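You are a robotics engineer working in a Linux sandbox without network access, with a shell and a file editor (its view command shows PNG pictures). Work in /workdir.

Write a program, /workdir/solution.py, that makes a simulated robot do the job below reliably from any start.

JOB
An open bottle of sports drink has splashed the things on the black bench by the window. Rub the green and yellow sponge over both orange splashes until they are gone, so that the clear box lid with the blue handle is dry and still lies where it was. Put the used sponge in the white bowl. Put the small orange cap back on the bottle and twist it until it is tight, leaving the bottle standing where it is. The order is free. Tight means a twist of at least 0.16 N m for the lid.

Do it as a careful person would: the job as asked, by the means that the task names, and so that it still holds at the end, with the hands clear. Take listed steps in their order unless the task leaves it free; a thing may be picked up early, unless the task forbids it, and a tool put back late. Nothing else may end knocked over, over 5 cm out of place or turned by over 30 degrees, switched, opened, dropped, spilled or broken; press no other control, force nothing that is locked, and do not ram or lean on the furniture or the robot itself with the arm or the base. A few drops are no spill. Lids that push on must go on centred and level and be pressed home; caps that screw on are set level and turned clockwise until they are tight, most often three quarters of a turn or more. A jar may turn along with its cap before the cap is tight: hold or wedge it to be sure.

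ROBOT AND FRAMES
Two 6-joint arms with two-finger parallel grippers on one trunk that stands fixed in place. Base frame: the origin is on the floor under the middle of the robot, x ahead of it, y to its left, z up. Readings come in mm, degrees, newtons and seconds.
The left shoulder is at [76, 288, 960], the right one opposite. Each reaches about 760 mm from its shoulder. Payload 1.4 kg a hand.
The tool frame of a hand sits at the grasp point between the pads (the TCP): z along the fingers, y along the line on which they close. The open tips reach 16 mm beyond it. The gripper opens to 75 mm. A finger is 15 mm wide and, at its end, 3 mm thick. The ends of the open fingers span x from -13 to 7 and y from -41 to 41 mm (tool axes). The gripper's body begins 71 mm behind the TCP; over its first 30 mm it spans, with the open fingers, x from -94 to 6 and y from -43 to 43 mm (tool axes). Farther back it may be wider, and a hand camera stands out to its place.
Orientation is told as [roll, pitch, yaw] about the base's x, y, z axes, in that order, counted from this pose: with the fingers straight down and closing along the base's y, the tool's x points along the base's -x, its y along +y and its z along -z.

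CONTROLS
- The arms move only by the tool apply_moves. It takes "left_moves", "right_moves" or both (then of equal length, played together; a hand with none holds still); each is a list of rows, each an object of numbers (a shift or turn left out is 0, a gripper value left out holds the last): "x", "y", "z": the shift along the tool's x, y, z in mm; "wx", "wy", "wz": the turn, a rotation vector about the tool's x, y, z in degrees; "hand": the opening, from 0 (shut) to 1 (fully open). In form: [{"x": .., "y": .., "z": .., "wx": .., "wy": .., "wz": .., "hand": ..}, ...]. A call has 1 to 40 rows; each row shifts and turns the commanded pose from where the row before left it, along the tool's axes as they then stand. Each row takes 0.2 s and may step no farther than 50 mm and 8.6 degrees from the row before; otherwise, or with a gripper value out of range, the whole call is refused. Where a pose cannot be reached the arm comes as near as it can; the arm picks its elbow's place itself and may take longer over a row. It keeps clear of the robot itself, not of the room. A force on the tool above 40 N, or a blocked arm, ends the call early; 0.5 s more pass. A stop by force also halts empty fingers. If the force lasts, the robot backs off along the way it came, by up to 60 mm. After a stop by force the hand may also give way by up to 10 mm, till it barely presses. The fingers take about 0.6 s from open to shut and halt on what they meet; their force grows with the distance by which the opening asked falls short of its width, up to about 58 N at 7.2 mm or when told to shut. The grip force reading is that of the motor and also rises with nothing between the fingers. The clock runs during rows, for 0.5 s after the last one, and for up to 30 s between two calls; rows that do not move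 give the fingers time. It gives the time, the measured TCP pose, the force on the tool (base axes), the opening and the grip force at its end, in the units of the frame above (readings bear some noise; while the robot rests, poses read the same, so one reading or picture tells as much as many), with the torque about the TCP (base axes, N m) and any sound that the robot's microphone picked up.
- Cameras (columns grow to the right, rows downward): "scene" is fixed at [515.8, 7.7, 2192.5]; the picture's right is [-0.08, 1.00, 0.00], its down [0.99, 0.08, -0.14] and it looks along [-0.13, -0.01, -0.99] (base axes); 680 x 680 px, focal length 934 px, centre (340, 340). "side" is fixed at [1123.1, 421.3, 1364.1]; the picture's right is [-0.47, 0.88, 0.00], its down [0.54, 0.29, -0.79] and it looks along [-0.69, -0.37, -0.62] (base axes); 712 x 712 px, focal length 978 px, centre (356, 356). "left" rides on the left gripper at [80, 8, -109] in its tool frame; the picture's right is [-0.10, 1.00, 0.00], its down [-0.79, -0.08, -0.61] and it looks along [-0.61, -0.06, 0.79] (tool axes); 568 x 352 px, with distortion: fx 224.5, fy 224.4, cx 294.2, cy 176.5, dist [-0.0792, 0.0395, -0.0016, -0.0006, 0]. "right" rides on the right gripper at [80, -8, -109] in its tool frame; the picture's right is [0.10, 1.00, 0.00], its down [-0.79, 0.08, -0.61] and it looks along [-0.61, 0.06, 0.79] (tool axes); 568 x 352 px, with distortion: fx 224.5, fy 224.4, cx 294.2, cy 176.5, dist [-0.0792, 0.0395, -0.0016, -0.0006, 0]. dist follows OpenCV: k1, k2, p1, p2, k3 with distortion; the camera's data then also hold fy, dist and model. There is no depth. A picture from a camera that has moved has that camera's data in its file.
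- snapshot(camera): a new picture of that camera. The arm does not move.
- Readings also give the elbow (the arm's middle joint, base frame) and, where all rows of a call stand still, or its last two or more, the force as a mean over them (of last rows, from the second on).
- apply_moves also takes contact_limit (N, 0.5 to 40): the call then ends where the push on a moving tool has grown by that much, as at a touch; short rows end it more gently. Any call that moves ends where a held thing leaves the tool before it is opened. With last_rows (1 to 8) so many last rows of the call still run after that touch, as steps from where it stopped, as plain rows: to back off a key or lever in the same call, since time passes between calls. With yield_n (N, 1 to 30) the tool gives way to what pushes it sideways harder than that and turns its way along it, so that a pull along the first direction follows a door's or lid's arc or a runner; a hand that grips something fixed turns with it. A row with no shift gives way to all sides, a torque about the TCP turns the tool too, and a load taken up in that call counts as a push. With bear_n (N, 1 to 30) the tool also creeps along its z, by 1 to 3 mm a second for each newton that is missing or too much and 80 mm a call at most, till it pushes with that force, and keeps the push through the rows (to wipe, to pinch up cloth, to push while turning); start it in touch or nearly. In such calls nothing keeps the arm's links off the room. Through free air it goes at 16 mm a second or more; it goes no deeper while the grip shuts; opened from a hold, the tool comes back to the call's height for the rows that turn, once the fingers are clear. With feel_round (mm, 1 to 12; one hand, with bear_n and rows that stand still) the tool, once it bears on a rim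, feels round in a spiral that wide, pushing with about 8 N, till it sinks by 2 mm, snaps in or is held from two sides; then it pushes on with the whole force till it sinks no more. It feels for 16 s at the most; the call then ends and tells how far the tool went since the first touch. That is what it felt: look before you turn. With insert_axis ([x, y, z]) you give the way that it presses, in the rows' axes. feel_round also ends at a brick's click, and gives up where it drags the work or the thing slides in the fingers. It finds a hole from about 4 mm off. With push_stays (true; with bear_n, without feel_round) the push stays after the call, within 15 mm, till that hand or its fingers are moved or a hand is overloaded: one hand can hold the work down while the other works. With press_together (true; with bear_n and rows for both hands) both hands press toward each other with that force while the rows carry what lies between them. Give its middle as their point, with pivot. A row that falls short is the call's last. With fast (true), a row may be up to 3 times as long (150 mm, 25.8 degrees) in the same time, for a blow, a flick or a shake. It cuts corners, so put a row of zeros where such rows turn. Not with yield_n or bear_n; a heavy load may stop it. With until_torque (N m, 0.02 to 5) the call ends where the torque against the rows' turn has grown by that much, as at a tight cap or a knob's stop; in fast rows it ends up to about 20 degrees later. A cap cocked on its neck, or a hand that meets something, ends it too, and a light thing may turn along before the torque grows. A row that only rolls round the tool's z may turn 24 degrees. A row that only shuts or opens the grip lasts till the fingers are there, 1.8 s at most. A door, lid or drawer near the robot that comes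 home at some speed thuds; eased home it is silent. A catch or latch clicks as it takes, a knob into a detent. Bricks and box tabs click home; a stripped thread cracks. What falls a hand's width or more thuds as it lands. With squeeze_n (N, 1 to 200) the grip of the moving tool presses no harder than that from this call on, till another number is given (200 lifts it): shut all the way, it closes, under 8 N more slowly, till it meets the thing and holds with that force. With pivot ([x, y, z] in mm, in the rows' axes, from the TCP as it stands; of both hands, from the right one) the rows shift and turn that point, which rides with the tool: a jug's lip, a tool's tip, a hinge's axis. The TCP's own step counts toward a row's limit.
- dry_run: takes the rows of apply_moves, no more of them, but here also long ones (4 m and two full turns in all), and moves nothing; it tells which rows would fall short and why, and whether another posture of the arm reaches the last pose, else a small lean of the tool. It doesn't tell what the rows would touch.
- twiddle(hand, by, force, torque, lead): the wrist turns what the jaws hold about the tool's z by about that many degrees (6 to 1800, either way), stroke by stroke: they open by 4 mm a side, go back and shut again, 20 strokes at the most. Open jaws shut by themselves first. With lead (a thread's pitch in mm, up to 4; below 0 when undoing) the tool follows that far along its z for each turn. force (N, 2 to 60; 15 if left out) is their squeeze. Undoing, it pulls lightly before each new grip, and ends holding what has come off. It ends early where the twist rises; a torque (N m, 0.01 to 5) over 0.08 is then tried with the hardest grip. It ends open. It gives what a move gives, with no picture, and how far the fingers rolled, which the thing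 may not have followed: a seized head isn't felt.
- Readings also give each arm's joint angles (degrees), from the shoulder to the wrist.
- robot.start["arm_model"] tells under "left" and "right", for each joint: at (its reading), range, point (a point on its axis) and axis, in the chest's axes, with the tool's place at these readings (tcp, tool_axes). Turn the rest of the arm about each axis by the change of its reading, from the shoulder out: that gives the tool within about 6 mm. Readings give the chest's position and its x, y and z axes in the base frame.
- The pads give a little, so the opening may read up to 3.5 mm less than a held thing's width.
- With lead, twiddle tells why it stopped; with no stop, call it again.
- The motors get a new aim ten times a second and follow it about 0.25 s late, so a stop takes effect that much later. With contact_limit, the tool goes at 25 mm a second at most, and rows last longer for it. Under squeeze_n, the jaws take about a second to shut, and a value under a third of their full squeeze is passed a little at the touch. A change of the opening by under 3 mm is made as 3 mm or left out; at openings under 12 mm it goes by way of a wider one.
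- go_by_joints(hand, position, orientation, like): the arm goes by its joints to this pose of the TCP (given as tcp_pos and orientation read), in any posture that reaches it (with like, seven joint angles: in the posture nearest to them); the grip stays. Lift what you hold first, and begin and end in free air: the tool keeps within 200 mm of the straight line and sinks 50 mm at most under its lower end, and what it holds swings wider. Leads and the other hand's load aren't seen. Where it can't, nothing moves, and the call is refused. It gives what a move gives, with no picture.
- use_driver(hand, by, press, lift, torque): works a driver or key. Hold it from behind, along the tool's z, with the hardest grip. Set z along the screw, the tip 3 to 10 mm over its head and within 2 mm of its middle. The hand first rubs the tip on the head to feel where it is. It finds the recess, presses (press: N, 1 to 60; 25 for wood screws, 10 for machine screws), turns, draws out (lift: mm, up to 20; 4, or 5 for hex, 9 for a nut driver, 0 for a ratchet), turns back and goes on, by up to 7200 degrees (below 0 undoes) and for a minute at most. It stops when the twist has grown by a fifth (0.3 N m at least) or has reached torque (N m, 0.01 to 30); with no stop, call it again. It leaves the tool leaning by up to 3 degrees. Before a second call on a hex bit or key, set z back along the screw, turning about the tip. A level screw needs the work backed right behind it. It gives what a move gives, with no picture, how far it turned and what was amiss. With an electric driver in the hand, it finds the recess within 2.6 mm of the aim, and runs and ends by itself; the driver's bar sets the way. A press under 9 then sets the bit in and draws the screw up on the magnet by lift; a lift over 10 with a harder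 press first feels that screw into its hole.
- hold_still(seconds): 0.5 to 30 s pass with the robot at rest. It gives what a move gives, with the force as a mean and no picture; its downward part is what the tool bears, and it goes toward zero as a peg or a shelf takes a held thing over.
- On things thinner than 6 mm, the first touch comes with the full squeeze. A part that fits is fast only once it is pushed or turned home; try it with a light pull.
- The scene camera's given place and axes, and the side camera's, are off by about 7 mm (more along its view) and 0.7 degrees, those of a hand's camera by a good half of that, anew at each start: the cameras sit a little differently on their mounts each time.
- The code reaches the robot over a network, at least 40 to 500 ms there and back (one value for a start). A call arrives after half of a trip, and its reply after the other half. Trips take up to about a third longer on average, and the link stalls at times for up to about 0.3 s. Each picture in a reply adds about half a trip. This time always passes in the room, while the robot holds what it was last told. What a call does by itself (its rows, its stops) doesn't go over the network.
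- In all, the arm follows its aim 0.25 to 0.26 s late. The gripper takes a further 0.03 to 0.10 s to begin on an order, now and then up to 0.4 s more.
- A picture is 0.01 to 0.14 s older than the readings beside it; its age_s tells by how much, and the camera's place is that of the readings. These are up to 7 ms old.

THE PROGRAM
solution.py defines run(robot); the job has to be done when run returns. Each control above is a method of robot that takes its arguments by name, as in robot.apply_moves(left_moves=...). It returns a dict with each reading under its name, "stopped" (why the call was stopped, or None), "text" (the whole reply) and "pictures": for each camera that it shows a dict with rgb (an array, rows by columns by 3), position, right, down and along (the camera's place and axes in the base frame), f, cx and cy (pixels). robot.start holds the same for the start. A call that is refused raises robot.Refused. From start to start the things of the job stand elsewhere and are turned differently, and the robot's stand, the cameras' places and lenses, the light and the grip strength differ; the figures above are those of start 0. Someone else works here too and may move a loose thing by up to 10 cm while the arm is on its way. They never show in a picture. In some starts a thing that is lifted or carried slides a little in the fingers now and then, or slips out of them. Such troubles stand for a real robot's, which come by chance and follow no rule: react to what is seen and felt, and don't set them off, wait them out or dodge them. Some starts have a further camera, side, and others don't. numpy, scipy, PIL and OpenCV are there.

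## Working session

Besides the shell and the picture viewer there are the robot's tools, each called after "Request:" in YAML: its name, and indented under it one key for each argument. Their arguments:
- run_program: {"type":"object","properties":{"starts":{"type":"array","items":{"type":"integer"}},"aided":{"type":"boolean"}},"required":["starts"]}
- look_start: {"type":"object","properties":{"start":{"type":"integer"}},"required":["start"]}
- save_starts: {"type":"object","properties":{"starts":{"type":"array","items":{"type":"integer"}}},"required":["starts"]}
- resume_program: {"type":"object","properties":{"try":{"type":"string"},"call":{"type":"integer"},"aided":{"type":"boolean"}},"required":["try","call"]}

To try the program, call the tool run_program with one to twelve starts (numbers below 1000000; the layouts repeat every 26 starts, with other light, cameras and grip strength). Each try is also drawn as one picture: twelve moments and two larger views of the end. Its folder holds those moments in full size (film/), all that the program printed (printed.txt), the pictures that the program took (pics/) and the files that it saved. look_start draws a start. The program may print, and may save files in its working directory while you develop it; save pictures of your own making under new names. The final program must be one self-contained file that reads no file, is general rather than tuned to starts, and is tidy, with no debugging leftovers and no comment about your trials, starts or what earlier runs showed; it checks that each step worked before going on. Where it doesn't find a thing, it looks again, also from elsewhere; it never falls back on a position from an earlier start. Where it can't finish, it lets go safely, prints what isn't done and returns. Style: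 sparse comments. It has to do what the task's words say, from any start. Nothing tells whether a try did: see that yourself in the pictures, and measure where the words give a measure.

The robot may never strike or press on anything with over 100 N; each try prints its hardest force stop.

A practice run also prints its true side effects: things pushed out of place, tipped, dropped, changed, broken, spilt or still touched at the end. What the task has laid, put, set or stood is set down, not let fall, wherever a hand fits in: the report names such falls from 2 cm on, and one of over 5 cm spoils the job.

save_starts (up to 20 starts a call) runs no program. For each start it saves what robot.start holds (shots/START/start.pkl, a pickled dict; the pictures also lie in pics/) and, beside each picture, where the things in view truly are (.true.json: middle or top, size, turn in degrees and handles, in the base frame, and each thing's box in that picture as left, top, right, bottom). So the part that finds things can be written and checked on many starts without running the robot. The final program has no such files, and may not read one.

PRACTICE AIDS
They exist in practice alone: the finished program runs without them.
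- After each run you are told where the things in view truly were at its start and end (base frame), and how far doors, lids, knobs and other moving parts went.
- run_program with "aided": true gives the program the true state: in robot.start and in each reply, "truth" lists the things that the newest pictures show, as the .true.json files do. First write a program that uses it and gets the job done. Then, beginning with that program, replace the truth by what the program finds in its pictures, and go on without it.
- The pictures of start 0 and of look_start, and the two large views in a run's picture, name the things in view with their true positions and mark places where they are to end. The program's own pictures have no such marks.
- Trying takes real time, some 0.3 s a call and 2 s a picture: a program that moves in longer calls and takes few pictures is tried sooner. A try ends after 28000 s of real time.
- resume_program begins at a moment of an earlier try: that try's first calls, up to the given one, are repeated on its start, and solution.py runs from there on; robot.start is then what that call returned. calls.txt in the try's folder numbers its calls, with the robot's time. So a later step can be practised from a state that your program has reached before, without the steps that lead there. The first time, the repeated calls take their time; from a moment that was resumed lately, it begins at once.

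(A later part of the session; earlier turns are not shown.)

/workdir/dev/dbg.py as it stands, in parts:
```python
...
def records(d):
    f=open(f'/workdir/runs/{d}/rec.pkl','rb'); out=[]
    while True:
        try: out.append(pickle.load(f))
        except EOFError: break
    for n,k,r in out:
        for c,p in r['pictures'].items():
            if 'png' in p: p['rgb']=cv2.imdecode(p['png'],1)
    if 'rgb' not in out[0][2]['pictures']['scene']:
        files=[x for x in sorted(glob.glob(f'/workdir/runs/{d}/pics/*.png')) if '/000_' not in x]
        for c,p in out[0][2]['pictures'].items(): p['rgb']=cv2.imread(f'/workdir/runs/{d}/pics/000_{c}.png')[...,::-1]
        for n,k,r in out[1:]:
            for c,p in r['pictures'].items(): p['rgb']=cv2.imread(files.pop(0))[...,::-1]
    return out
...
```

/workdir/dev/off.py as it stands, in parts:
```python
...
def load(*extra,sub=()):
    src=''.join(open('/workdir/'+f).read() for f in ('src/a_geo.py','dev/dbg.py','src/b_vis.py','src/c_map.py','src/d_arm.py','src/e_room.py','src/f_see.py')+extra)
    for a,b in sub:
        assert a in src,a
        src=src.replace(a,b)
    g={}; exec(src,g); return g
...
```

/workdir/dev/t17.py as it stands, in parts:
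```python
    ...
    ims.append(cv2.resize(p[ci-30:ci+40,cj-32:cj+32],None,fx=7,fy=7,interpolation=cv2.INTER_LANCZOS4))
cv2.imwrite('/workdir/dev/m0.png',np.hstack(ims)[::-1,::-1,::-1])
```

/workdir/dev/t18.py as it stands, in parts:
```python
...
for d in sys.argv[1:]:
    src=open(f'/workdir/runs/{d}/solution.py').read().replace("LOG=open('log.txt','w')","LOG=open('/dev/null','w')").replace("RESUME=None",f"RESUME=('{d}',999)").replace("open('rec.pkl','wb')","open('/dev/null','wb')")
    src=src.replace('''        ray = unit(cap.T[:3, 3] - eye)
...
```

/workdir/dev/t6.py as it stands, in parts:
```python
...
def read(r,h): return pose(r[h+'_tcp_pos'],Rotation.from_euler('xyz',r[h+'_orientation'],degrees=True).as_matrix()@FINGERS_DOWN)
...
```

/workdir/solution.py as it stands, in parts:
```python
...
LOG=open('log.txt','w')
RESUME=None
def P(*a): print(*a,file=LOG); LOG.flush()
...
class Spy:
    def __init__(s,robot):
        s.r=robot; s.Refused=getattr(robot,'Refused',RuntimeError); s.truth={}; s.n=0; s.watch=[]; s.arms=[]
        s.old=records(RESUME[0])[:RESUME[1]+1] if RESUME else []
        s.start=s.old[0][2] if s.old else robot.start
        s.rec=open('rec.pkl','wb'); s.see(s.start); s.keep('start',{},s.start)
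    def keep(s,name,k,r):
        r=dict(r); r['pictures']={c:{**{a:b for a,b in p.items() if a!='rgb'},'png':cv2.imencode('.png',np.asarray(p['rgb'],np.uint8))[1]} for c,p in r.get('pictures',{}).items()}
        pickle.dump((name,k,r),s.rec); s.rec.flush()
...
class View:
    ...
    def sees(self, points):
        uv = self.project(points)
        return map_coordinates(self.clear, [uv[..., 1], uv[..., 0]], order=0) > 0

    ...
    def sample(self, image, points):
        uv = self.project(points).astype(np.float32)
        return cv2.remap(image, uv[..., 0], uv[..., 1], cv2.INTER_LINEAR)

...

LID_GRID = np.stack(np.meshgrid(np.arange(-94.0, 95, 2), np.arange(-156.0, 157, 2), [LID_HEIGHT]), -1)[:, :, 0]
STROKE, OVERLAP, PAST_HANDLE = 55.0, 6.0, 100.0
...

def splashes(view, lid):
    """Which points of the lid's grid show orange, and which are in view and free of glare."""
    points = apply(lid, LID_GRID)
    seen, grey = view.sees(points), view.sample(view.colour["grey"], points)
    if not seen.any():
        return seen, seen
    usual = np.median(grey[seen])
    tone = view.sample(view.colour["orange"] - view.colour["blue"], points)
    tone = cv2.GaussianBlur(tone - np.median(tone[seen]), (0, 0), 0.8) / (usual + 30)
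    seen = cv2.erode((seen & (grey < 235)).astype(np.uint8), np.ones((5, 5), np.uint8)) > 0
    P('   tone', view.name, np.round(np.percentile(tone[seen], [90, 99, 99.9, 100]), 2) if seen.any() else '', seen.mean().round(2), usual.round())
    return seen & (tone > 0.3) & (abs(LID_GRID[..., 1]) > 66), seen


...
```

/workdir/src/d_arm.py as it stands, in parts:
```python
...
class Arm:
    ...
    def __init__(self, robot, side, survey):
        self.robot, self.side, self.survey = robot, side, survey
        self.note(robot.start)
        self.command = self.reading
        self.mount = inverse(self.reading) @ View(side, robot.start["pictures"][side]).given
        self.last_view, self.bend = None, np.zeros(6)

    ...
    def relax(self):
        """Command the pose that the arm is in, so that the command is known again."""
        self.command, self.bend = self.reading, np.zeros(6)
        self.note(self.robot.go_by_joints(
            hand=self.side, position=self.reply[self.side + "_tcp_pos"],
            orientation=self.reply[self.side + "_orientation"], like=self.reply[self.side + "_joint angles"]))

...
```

```bash
cd /workdir; cat > dev/pic.py <<'EOF'
# usage: pic.py rundir cols scale  callnumber...   (snapshots by Spy call number; run may be given as run:call)
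import sys,pickle,cv2,numpy as np
def recs(d):
    f=open(f'/workdir/runs/{d}/rec.pkl','rb'); out=[]
    while True:
        try: out.append(pickle.load(f))
        except EOFError: return out
d,cols,sc=sys.argv[1],int(sys.argv[2]),float(sys.argv[3]); R={}; ims=[]
for a in sys.argv[4:]:
    if ':' in a: d,a=a.split(':')
    if d not in R: R[d]=recs(d)
    n=int(a)
    while not R[d][n][2]['pictures']: n+=1 if int(a)>=0 else -1
    c,p=list(R[d][n][2]['pictures'].items())[0]; im=cv2.imdecode(p['png'],1)[...,::-1]
    if c=='scene':
        C=np.array([470,30,440.])-p['position']; u=[C@p[k]/(C@p['along'])*p['f']+p[o] for k,o in(('right','cx'),('down','cy'))]
        im=cv2.warpAffine(np.ascontiguousarray(im),np.array([[1.15,0,284-1.15*u[0]],[0,1.15,176-1.15*u[1]]]),(568,352),flags=cv2.INTER_CUBIC)
    im=cv2.resize(np.ascontiguousarray(im),(int(568*sc),int(352*sc)),interpolation=cv2.INTER_AREA if sc<1 else cv2.INTER_CUBIC)
    cv2.putText(im,f'{d[4:]} #{n}',(3,14),0,.5,(0,255,255),1); ims.append(im)
while len(ims)%cols: ims.append(ims[0]*0)
cv2.imwrite('/workdir/dev/m0.png',np.vstack([np.hstack(ims[i:i+cols]) for i in range(0,len(ims),cols)]))
EOF
for s in 0 18 20 42; do echo == $s; grep -B9 "WET\|TROUBLE" runs/030_start$s/log.txt | grep "snap\|WET\|TROUB" | cut -c1-26 | tr '\n' ' ' | cut -c1-700; echo; done; grep -B12 -m1 TROUBLE runs/030_start42/log.txt | cut -c1-150; tail -50 runs/030_start0/log.txt | grep -v "cand" | cut -c1-220
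```

```text
== 0
#19 snap left #20 snap scene WET 921 0 0.89 (array([ -6 #37 snap left #38 snap scene WET 1188 0 0.83 (array([ - #82 snap left #83 snap scene WET 34 0 0.84 (array([  -6 #108 snap left #109 snap scene WET 3 0 0.83 (array([ 36., #133 snap left #134 snap scene WET 0 0 0.82  [] 

== 18
#19 snap left #20 snap scene WET 1183 0 0.99 (array([ - #37 snap left #38 snap scene TROUBLE the lid is not whe #47 snap left #48 snap scene WET 1249 0 0.83 (array([ - #107 snap left #108 snap scene WET 21 0 0.85 (array([  58 #151 snap left #152 snap scene WET 109 0 0.83 (array([  5 #211 snap left #212 snap scene WET 28 8 0.83 (array([  62 #254 snap left #255 snap scene WET 118 0 0.82 (array([  5 #315 snap left #316 snap scene WET 13 11 0.84 (array([  6 #354 snap left TROUBLE things are not whe 

== 20
#19 snap left #20 snap scene WET 1173 0 0.92 (array([ - #37 snap left #38 snap scene TROUBLE the lid is not whe #47 snap left #48 snap scene TROUBLE the lid is not whe #57 snap left #58 snap scene WET 1347 0 0.88 (array([ - #120 snap left #121 snap scene WET 22 0 0.9 (array([  88. #163 snap left #164 snap scene WET 78 0 0.88 (array([  86 #222 snap left #223 snap scene WET 21 0 0.9 (array([  88. #260 snap left #261 snap scene WET 38 0 0.89 (array([  88 #299 snap left #300 snap scene WET 14 0 0.9 (array([  90. #324 snap left TROUBLE things are not whe 

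== 42
#19 snap left #20 snap scene WET 1175 0 0.97 (array([ - #38 snap left #39 snap scene TROUBLE the lid is not whe #48 snap left #49 snap scene WET 1189 0 0.75 (array([ - #111 snap left #112 snap scene WET 0 0 0.77  [] 

  grip [-0.8  0.  -0.6] 43.4
#34  l 6  t54 [382.2 47.5 484.4] [-1.4 -30.8 18] F [0.2 -0.6 -1] M [0.03 -0.04 -0.03] op 43.3 5.6  (393,58,470) (470,280,447,90,0) (435,-116,463,12,0)
#35  l 2  t55 [380.9 49.9 512.1] [-0.9 -30.4 17.7] F [1.2 -2.3 -4.5] M [0.04 -0.04 0.04] op 43.3 6.0  (390,59,498) (470,280,447,90,0) (435,-116,463,12
#36  l 12  t58 [438.8 299.7 510.8] [-0.1 -31.4 1.3] F [-1.3 -0.6 4] M [0 -0.04 0.04] op 43.3 5.6  (448,299,499) (470,280,447,90,0) (435,-116,463,12,0)
#37  l 2  t59 [436.9 299 510.8] [-0.2 -31.2 1.1] F [0.4 -0.4 -1.4] M [-0.01 0.02 0.05] op 43.3 5.8  (446,299,499) (470,280,447,90,0) (435,-116,463,12,
#38 snap left
#39 snap scene
    pred lid 0.53 21 24 [-0.6  0.6 -0.1 -0.4  2.5  1. ]
    cand lid 0.48 0.08 [407. 222.] False
    pred lid 0.84 43 51 [-0.   1.5 -0.1  1.3  1.8 -3.1]
    cand lid 0.6 0.24 [434. 258.] True
    cand lid 0.55 0.2 [ 344. -114.] False
TROUBLE the lid is not where it was
   feel [-5.7  1.2  2.1]
#126  l 3  t205 [514.6 440.5 481.7] [-0.7 -22 0.4] F [-4.1 -0.6 5.5] M [0.01 -0.05 0] op 42.9 5.9  (521,436,470) (470,330,446,90,0) (446,-58,463,85,0) 
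   feel [-5.6  1.4  1.5]
#127  l 3  t207 [514.6 440.3 481.6] [-0.7 -22 0.4] F [-2.1 0.5 5.5] M [0.01 -0.02 0.01] op 42.9 6.4  (521,436,470) (470,330,446,90,0) (446,-58,463,85,0) 
   feel [-5.6  1.2  1.4]
#128  l 22  t212 [405.2 441.4 479.5] [-0.5 -21.4 0.4] F [2.8 0.1 -0.6] M [-0.03 -0.01 0.04] op 43.2 5.8  (413,433,469) (470,330,446,90,0) (446,-58,463,85,0) 
  stroke 104.0 55.0 1.4 [-61.    0.6   2.1]
#129  l 7  t214 [401.2 439.8 508.3] [-1.1 -21 0.4] F [0.7 0.7 -3.3] M [0.04 0.03 -0.02] op 42.9 6.0  (407,433,494) (470,330,447,90,0) (446,-58,463,85,0) 
#130  l 2  t215 [397.3 438.3 513.1] [-1.3 -20.5 0.5] F [1 0.8 -4.4] M [0.02 -0.01 0] op 42.9 5.8  (403,431,499) (470,330,447,90,0) (446,-58,463,85,0) 
#131  l 9  t217 [439.4 283 513.9] [-1.6 -21.7 0.6] F [-2.5 0.2 3.4] M [-0.03 -0.04 -0.01] op 42.9 6.2  (445,284,501) (470,330,447,90,0) (446,-58,463,85,0) 
#132  l 2  t218 [439.3 283 513.8] [-1.6 -21.6 0.6] F [-1.8 0.5 4.4] M [-0.04 -0.04 -0.09] op 42.9 6.1  (445,284,501) (470,330,447,90,0) (446,-58,463,85,0) 
#133 snap left
#134 snap scene
    pred lid 0.7 28 38 [ 0.8 -0.   0.9 -0.9 -3.4 -0. ]
    pred lid 0.92 56 61 [-0.4  0.1 -0.2 -0.7  0.9 -3.7]
   tone left [0.06 0.07 0.08 0.1 ] 0.56 86.0
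   tone scene [0.02 0.25 0.29 0.29] 0.69 99.0
WET 0 0 0.82  []
#135  l 2  t220 [435.9 282.8 537.7] [-1.6 -21.1 0.5] F [1.6 0.4 -4.1] M [0 -0.05 -0.02] op 42.9 6.6  (441,284,524) (470,330,447,90,0) (446,-58,463,85,0) 
#136  l 15  t224 [426.3 -48.6 540.8] [-1.5 -21.8 -42.9] F [-5.2 5.9 5] M [-0.04 -0.06 0.04] op 42.9 5.8  (436,-42,523) (470,330,447,90,0) (446,-58,463,85,0) 
#137  l 2  t225 [426.3 -49.7 541.5] [-1.6 -21.8 -42.8] F [-4.2 3.8 3.7] M [-0.03 -0.06 0.02] op 42.9 6.0  (436,-43,524) (470,330,447,90,0) (446,-58,463,85,0) 
#138 snap left
    pred bowl 1.0 47 47 [-0.3  0.6 -1.9  0.1 -4.3  1.6]
    pred cap 0.0 0 0 [0. 0. 0. 0. 0. 0.]
    pred bottle 0.38 6 9 [-0.3  0.2  0.   0.2  0.2  1.9]
    pred lid 0.0 0 0 [0. 0. 0. 0. 0. 0.]
#139  l 14  t229 [426.1 -53.1 488.7] [-1.5 -22.2 -41.9] F [-3.1 3.6 4.2] M [-0.04 0.03 -0.02] op 42.9 5.6  (436,-46,472) (470,330,447,90,0) (446,-58,463,85,0) 
#140  l 3  t230 [422.1 -50.9 484.9] [-1.8 -21.4 -41.8] F [4.5 -2.9 -1.9] M [0.07 0.09 -0.09] op 42.9 6.1  (432,-43,468) (470,330,447,90,0) (442,-54,463,85,0) 
   feel [-4.3  4.6  1.8]
#141  l 3  t231 [422.1 -50.1 481.4] [-1.7 -21.5 -41.8] F [-2.5 2 3.5] M [-0.01 0.03 -0.06] op 42.9 6.1  (432,-43,466) (470,330,447,90,0) (442,-54,463,85,0) 
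   feel [-4.3  5.3 -1.7]
#142  l 3  t232 [422.9 -50.5 479.4] [-1.7 -21.7 -41.7] F [-4.9 3.5 6.9] M [-0.03 -0.03 0] op 42.9 6.1  (433,-44,466) (470,330,447,90,0) (442,-54,463,85,0) 
   feel [-3.5  4.8 -3.8]
#143  l 3  t234 [422.9 -51.4 478.5] [-1.7 -21.6 -41.8] F [-3 3.5 6.4] M [0.02 -0.01 -0.01] op 42.9 6.6  (433,-44,465) (470,330,447,90,0) (442,-54,463,85,0) 
   feel [-3.4  3.9 -4.7]
#144  l 3  t235 [423.4 -51.5 477.9] [-1.7 -21.7 -41.8] F [-3.7 2.5 7.7] M [-0.02 -0.01 -0.02] op 43.2 6.8  (433,-45,465) (470,330,447,90,0) (442,-54,463,85,0) 
   feel [-2.9  3.7 -5.3]
#145  l 3  t236 [423.4 -52 477.7] [-1.7 -21.8 -41.8] F [-3.5 2.5 6.3] M [0 0.01 0.02] op 43.2 6.4  (434,-45,465) (470,330,447,90,0) (442,-54,463,85,0) 
   feel [-2.9  3.2 -5.6]
#146  l 2  t237 [425.3 -51.5 479.3] [-1.7 -22.3 -41.7] F [-2.7 3.4 2.9] M [-0.02 -0.02 0.02] op 42.9 6.8  (434,-45,465) (470,330,447,90,0) (442,-54,463,85,0) 
#147  l 1  t238 [425.2 -52 479.5] [-1.7 -22.3 -41.7] F [1 -1 0] M [-0.04 -0.05 -0.01] op 75.1 0.1  (435,-46,466) (470,330,447,90,0) (442,-54,463,85,0) 
#148  l 10  t241 [422.3 -48.9 531.2] [-1.6 -21.9 -41.7] F [3.1 -3.6 -4] M [0.03 0.02 -0.02] op 75.1 0.0  (435,-46,466) (470,330,447,90,0) (442,-54,463,85,0) 
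#149 snap left
#150  l 12  t244 [419 -46.6 773.3] [-1.8 -21.2 -41.8] F [0.3 -0.2 -3.1] M [-0.05 -0.05 -0.03] op 75.1 0.1  (435,-46,466) (470,330,447,90,0) (442,-54,463,85,0) 
#151  l 16  t248 [341.8 326.6 854.4] [-1.4 -1.7 0.3] F [0.2 -0.7 -3.7] M [-0.03 -0.08 0.07] op 75.1 0.1  (435,-46,466) (470,330,447,90,0) (442,-54,463,85,0) 
#152 snap scene
```

```bash
cd /workdir; python dev/pic.py 030_start0 3 1 82 83 149 030_start18:107 108 354 030_start20:120 324 030_start42:38
```

```text
(no output)
```

View /workdir/dev/m0.png

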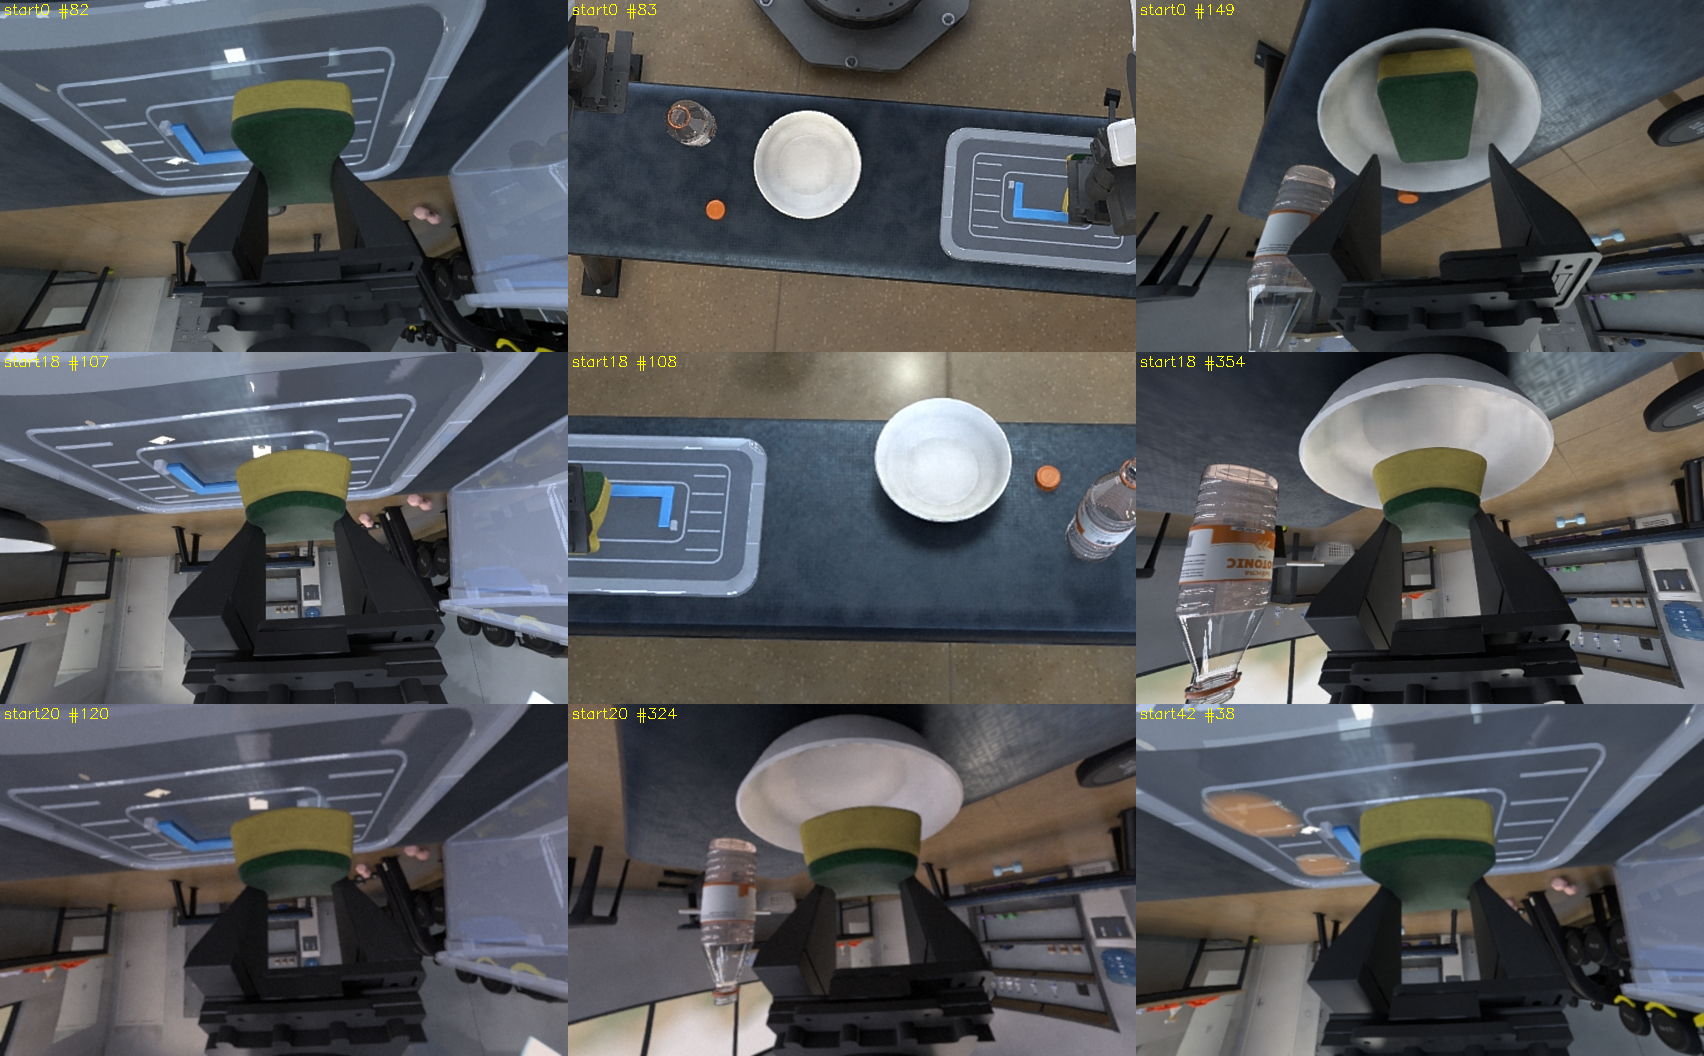

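```bash
cd /workdir; ls runs/030_start0 | head -20; cat > dev/replay.py <<'EOF'
import os,sys
os.chdir('/workdir/dev')
def replay(run,patch=None,src=None,upto=10**9):
    s=open(src or f'/workdir/runs/{run}/solution.py').read().replace('RESUME=None',f'RESUME=({run!r},{upto})').replace("open('rec.pkl','wb')","open('/dev/null','wb')").replace("s.keep('start',{},s.start)","s.keep=lambda *a:None")
    g={}; exec(s,g)
    if patch: patch(g)
    class End(BaseException): pass
    class Dummy:
        Refused=RuntimeError
        def __getattr__(s,n): raise End()
    try: g['run'](Dummy())
    except End: pass
    return g
EOF
cp solution.py old/sol_030.py; cat > dev/t21.py <<'EOF'
from replay import *
import pickle,numpy as np
out=[]
for s in (0,18,20,42):
    def patch(g):
        old=g['splashes']
        def f(view,lid):
            pts=g['apply'](lid,g['LID_GRID'])
            out.append((s,view.name,view.sample(view.rgb,pts),view.sees(pts))); return old(view,lid)
        g['splashes']=f
    replay(f'030_start{s}',patch,'/workdir/old/sol_030.py')
pickle.dump(out,open('sp.pkl','wb')); print(len(out))
EOF
cd dev; time python t21.py; cat > t22.py <<'EOF'
import pickle,numpy as np,cv2
out=pickle.load(open('sp.pkl','rb')); ims=[]
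X,Y=np.meshgrid(np.arange(-94.0, 95, 2), np.arange(-156.0, 157, 2))
inner=(abs(X)<87)&(abs(Y)<149)&(abs(Y)>66)&(abs(X)+abs(Y)<220)
for s,n,rgb,seen in out:
    rgb=cv2.GaussianBlur(rgb,(0,0),0.8); r,g,b=rgb.transpose(2,0,1); grey=rgb.mean(2); u=np.median(grey[seen&inner])
    t=np.minimum(r-g-np.median((r-g)[seen&inner]),g-b-np.median((g-b)[seen&inner]))/(u+30)
    ok=cv2.erode((seen&(grey<2*u)).astype(np.uint8),np.ones((5,5),np.uint8))>0
    ok&=inner
    print(s,n[0],np.round(np.percentile(t[ok],[90,99,99.9,100]),2),end=' | ')
    ims.append(np.hstack([rgb[...,::-1]*(0.4+0.6*ok[...,None]),np.repeat(np.clip(t*ok*800,0,255)[...,None],3,2)]))
while len(ims)%8: ims.append(ims[0]*0)
cv2.imwrite('m0.png',np.vstack([np.hstack(ims[i:i+8]) for i in range(0,len(ims),8)]))
EOF
python t22.py
```

```text
calls.txt
film
film.png
log.txt
pics
printed.txt
rec.pkl
solution.py
trouble: the lid is not where it was
trouble: things are not where they were
trouble: the lid is not where it was
trouble: the lid is not where it was
trouble: things are not where they were
trouble: the lid is not where it was
44
0 l [0.27 0.42 0.42 0.43] | 0 s [0.   0.01 0.01 0.01] | 0 l [0.28 0.38 0.39 0.39] | 0 s [0.37 0.44 0.45 0.45] | 0 l [0.01 0.02 0.03 0.05] | 0 s [0.01 0.07 0.08 0.08] | 0 l [0.01 0.02 0.02 0.02] | 0 s [0.01 0.08 0.09 0.09] | 0 l [0.02 0.02 0.03 0.03] | 0 s [0.   0.06 0.07 0.07] | 18 l [0.31 0.41 0.42 0.42] | 18 s [0.3  0.39 0.39 0.4 ] | 18 l [0.23 0.33 0.34 0.34] | 18 s [0.34 0.38 0.38 0.39] | 18 l [0.01 0.02 0.03 0.05] | 18 s [0.01 0.06 0.09 0.09] | 18 l [0.01 0.01 0.03 0.05] | 18 s [0.01 0.09 0.1  0.1 ] | 18 l [0.01 0.02 0.02 0.03] | 18 s [0.01 0.07 0.09 0.1 ] | 18 l [0.01 0.01 0.02 0.04] | 18 s [0.01 0.09 0.09 0.09] | 18 l [0.01 0.02 0.02 0.03] | 18 s [0.01 0.05 0.08 0.09] | 20 l [0.28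 0.39 0.41 0.41] | 20 s [0.38 0.43 0.45 0.45] | 20 l [0.22 0.31 0.32 0.32] | 20 s [0.37 0.44 0.45 0.45] | 20 l [0.01 0.02 0.03 0.03] | 20 s [0.   0.01 0.01 0.02] | 20 l [0.01 0.02 0.03 0.05] | 20 s [0.   0.01 0.03 0.04] | 20 l [0.01 0.02 0.02 0.03] | 20 s [0.   0.01 0.01 0.06] | 20 l [0.01 0.02 0.03 0.05] | 20 s [0.   0.01 0.01 0.02] | 20 l [0.01 0.02 0.03 0.03] | 20 s [0.   0.01 0.01 0.02] | 42 l [0.28 0.39 0.4  0.4 ] | 42 s [0.35 0.41 0.42 0.42] | 42 l [0.28 0.38 0.39 0.39] | 42 s [0.36 0.4  0.41 0.41] | 42 l [0.01 0.02 0.03 0.05] | 42 s [0.   0.01 0.01 0.01] | 
real	0m42.163s
user	0m38.884s
sys	0m3.476s
[ WARN:0@0.083] global loadsave.cpp:1063 imwrite_ Unsupported depth image for selected encoder is fallbacked to CV_8U.
```

View /workdir/dev/m0.png

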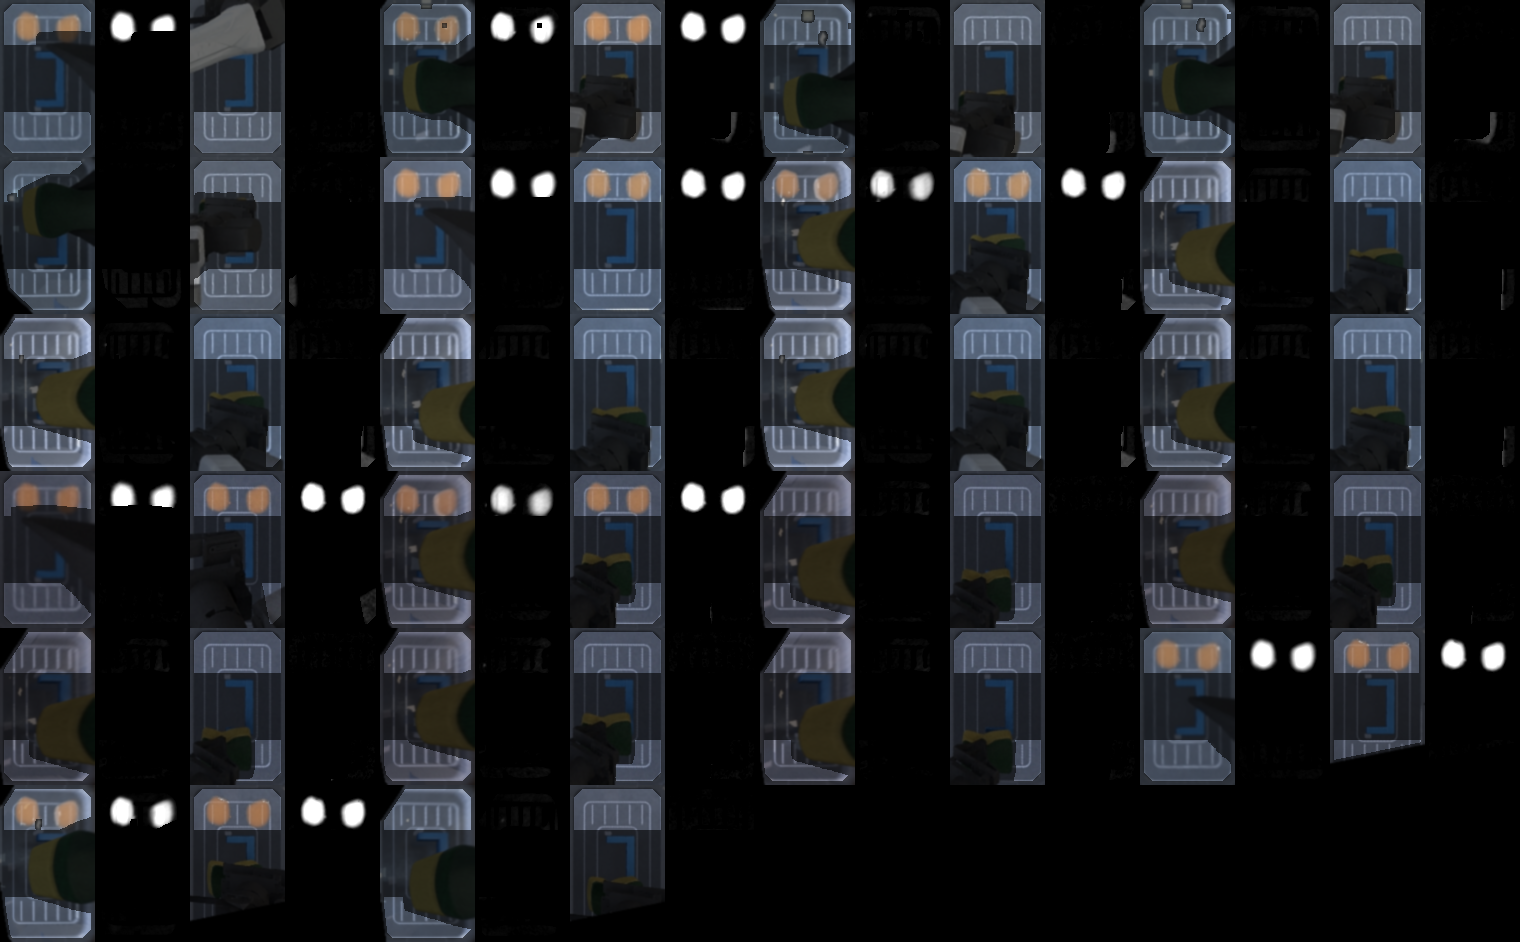

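```bash
cd /workdir; grep -A9 "^#354 snap" runs/030_start18/log.txt | cut -c1-200; grep -A9 "^#324 snap" runs/030_start20/log.txt | cut -c1-200; sed -n '/^#354 snap/,$p' runs/030_start18/log.txt | grep -v "cand" | cut -c1-200 | tail -42
```

```text
#354 snap left
    pred cap 0.0 0 40 [0. 0. 0. 0. 0. 0.]
    pred bottle 0.5 20 40 [ 0.1  0.2 -0.1  0.8  1.2  4.2]
    cand bottle 0.44 0.55 [ 437. -238.] True
    pred bowl 0.42 18 43 [-1.2  0.1  1.2  1.3 -5.1  6.9]
    cand bowl 0.54 0.36 [ 456. -280.] False
    cand bowl 0.49 0.28 [620.   8.] False
    pred lid 0.0 0 0 [0. 0. 0. 0. 0. 0.]
TROUBLE things are not where they were
#355 hold_still r 0 {'seconds': 0.5} t612 [329.5 -330.3 851.3] [-0.1 -0.6 -0.1] F [-0.2 -0.2 -0.5] M [0 0 0.02] op 75.0 0.0  (537,-59,512) (468,330,447,90,0) (537,-63,463,87,0) 
#324 snap left
    pred bowl 0.59 27 46 [-1.1 -0.5  1.4  1.5 -0.9  1.2]
    cand bowl 0.52 0.23 [ 468. -244.] False
    cand bowl 0.45 0.2 [612.  24.] False
    pred cap 0.0 0 0 [0. 0. 0. 0. 0. 0.]
    cand cap 0.3 0.09 [ 366. -260.] False
    pred lid 0.0 0 0 [0. 0. 0. 0. 0. 0.]
    cand lid 0.39 0.19 [ 416. -138.] False
    pred bottle 0.28 11 40 [-0.2 -1.5  0.  -3.6 -0.9  0.8]
TROUBLE things are not where they were
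    pred lid 0.0 0 0 [0. 0. 0. 0. 0. 0.]
#359 snap scene
    pred bowl 1.0 29 29 [-0.4 -0.5 -0.1 -0.3 -1.   0.8]
    pred cap 1.0 40 40 [-0.  -0.1 -0.1  0.1  0.1 -0.4]
    pred bottle 0.85 34 40 [ 0.  -0.1  0.2 -0.3  0.3  0.8]
    pred lid 0.44 27 62 [-0.2  0.3  0.1 -1.3  0.8 -0.7]
#360  l 11  t618 [507.1 -45.1 777.4] [3.5 -40.6 -41.8] F [0.7 -1.1 -2.5] M [0 -0.02 -0.01] op 42.8 4.2  (529,-54,752) (468,330,447,90,0) (537,-63,463,87,0) 
#361  l 17  t622 [408.1 151.9 796.4] [-0.5 17.3 -3.1] F [-0.2 -0.1 0.2] M [-0.01 -0.05 -0.07] op 42.8 4.7  (412,154,766) (468,330,447,90,0) (537,-63,463,87,0) 
#362 snap left
    pred bowl 1.0 32 32 [-0.2 -0.1  0.2  0.3  0.   0.4]
    pred cap 0.9 36 40 [ 0.1  0.  -0.   1.2 -0.4 -0.3]
    pred bottle 0.8 32 40 [ 0.7  0.2 -0.   0.6  1.  -1.1]
    pred lid 0.85 55 65 [ 0.7  0.6  0.3 -2.6 -2.1  0.5]
#363 snap scene
    pred bowl 1.0 60 60 [ 0.1 -0.6  0.  -1.4  0.3  4.3]
    pred cap 1.0 40 40 [-0.1 -0.1 -0.   0.2  0.1 -0.4]
    pred bottle 0.82 33 40 [ 0.  -0.   0.3 -0.4  0.3  0.5]
    pred lid 0.73 66 90 [ 0.1  0.4  0.1 -0.4  1.4 -3.1]
#364  l 2  t623 [408.1 151.9 796.3] [-0.5 17.3 -3.1] F [-4.9 1.6 0.7] M [0 -0.07 -0.04] op 42.8 5.1  (412,154,766) (468,330,447,90,0) (537,-63,463,87,0) 
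#365  l 18  t627 [510.9 -49.5 807] [3.3 -42.5 -41.2] F [-1.3 2.5 1.6] M [-0.01 0.06 0] op 42.8 4.9  (535,-58,783) (468,330,447,90,0) (537,-63,463,87,0) 
#366  l 12  t630 [512.3 -52.8 544.2] [3.3 -43.3 -41.5] F [-4.3 4.1 4.4] M [-0.02 -0.04 0.09] op 42.8 4.9  (538,-62,521) (468,330,447,90,0) (537,-63,463,87,0) 
#367 snap left
    pred cap 0.28 11 40 [-0.  -0.2 -0.1 -1.4 -0.1 -0.4]
    pred bottle 0.55 22 40 [ 1.  -0.  -0.2 -0.  -1.3 -2.6]
    pred bowl 0.73 27 37 [ 0.2  0.2 -0.8 -1.2 -1.4 -1.9]
    pred lid 0.0 0 0 [0. 0. 0. 0. 0. 0.]
#368  l 15  t634 [513.7 -55.6 488.5] [3.4 -43.5 -41.6] F [-0.5 1.3 2.4] M [0 0.01 0.02] op 42.8 4.8  (539,-63,465) (468,330,447,90,0) (537,-63,463,87,0) 
#369  l 3  t635 [511.8 -52.6 484.9] [3.3 -42.9 -41.6] F [-0.5 0.6 2.9] M [-0.04 -0.03 0.01] op 42.8 5.4  (538,-62,464) (468,330,447,90,0) (537,-63,463,87,0) 
   feel [-1.1  2.3  1.1]
#370  l 3  t637 [512 -54.9 482.2] [3.2 -43.3 -41.7] F [-4.6 4.5 7.3] M [0 -0.06 -0.01] op 43.0 5.5  (538,-63,463) (468,330,447,90,0) (537,-63,463,87,0) 
   feel [-0.9  0.1 -1.7]
#371  l 3  t638 [513.5 -54 481.4] [3.2 -43.2 -41.5] F [-4 3.9 7.9] M [-0.01 -0.02 0.01] op 43.0 6.0  (539,-63,463) (468,330,447,90,0) (537,-63,463,87,0) 
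   feel [ 0.5  1.  -2.6]
#372  l 3  t639 [513.2 -55.5 481.3] [3.2 -43.1 -41.6] F [-4.6 3.5 8.4] M [0.01 -0.03 -0.06] op 43.0 6.0  (539,-63,463) (468,330,447,90,0) (537,-63,463,87,0) 
   feel [ 0.2 -0.5 -2.7]
#373  l 2  t640 [516.8 -57.6 485.4] [3.4 -43.7 -41.7] F [-8.8 7.2 10.1] M [0.04 -0.03 0] op 42.8 4.5  (542,-65,464) (468,330,447,90,0) (539,-64,463,87,0) 
#374  l 1  t641 [517.1 -58.1 485.8] [3.5 -43.7 -41.8] F [2 -1 -0.5] M [0 0.02 0] op 74.8 0.0  (542,-65,464) (468,330,447,90,0) (540,-65,463,87,0) 
#375  l 10  t644 [514 -54.8 535.8] [3.4 -43.1 -41.7] F [5.1 -3.2 -5] M [0.05 0.05 -0.03] op 74.8 0.1  (542,-65,464) (468,330,447,90,0) (540,-65,463,87,0) 
#376 snap left
#377  l 12  t647 [515.1 -54.8 780] [3.4 -43.6 -41.8] F [4.8 -2.7 -4.3] M [-0.03 -0.07 -0.02] op 74.8 0.0  (542,-65,464) (468,330,447,90,0) (540,-65,463,87,0) 
#378  l 18  t651 [339.6 334.9 851.3] [1.3 -3 -2.5] F [-3 0 -2.2] M [-0.1 -0.06 -0.01] op 74.8 0.0  (542,-65,464) (468,330,447,90,0) (540,-65,463,87,0) 
#379 snap scene
```

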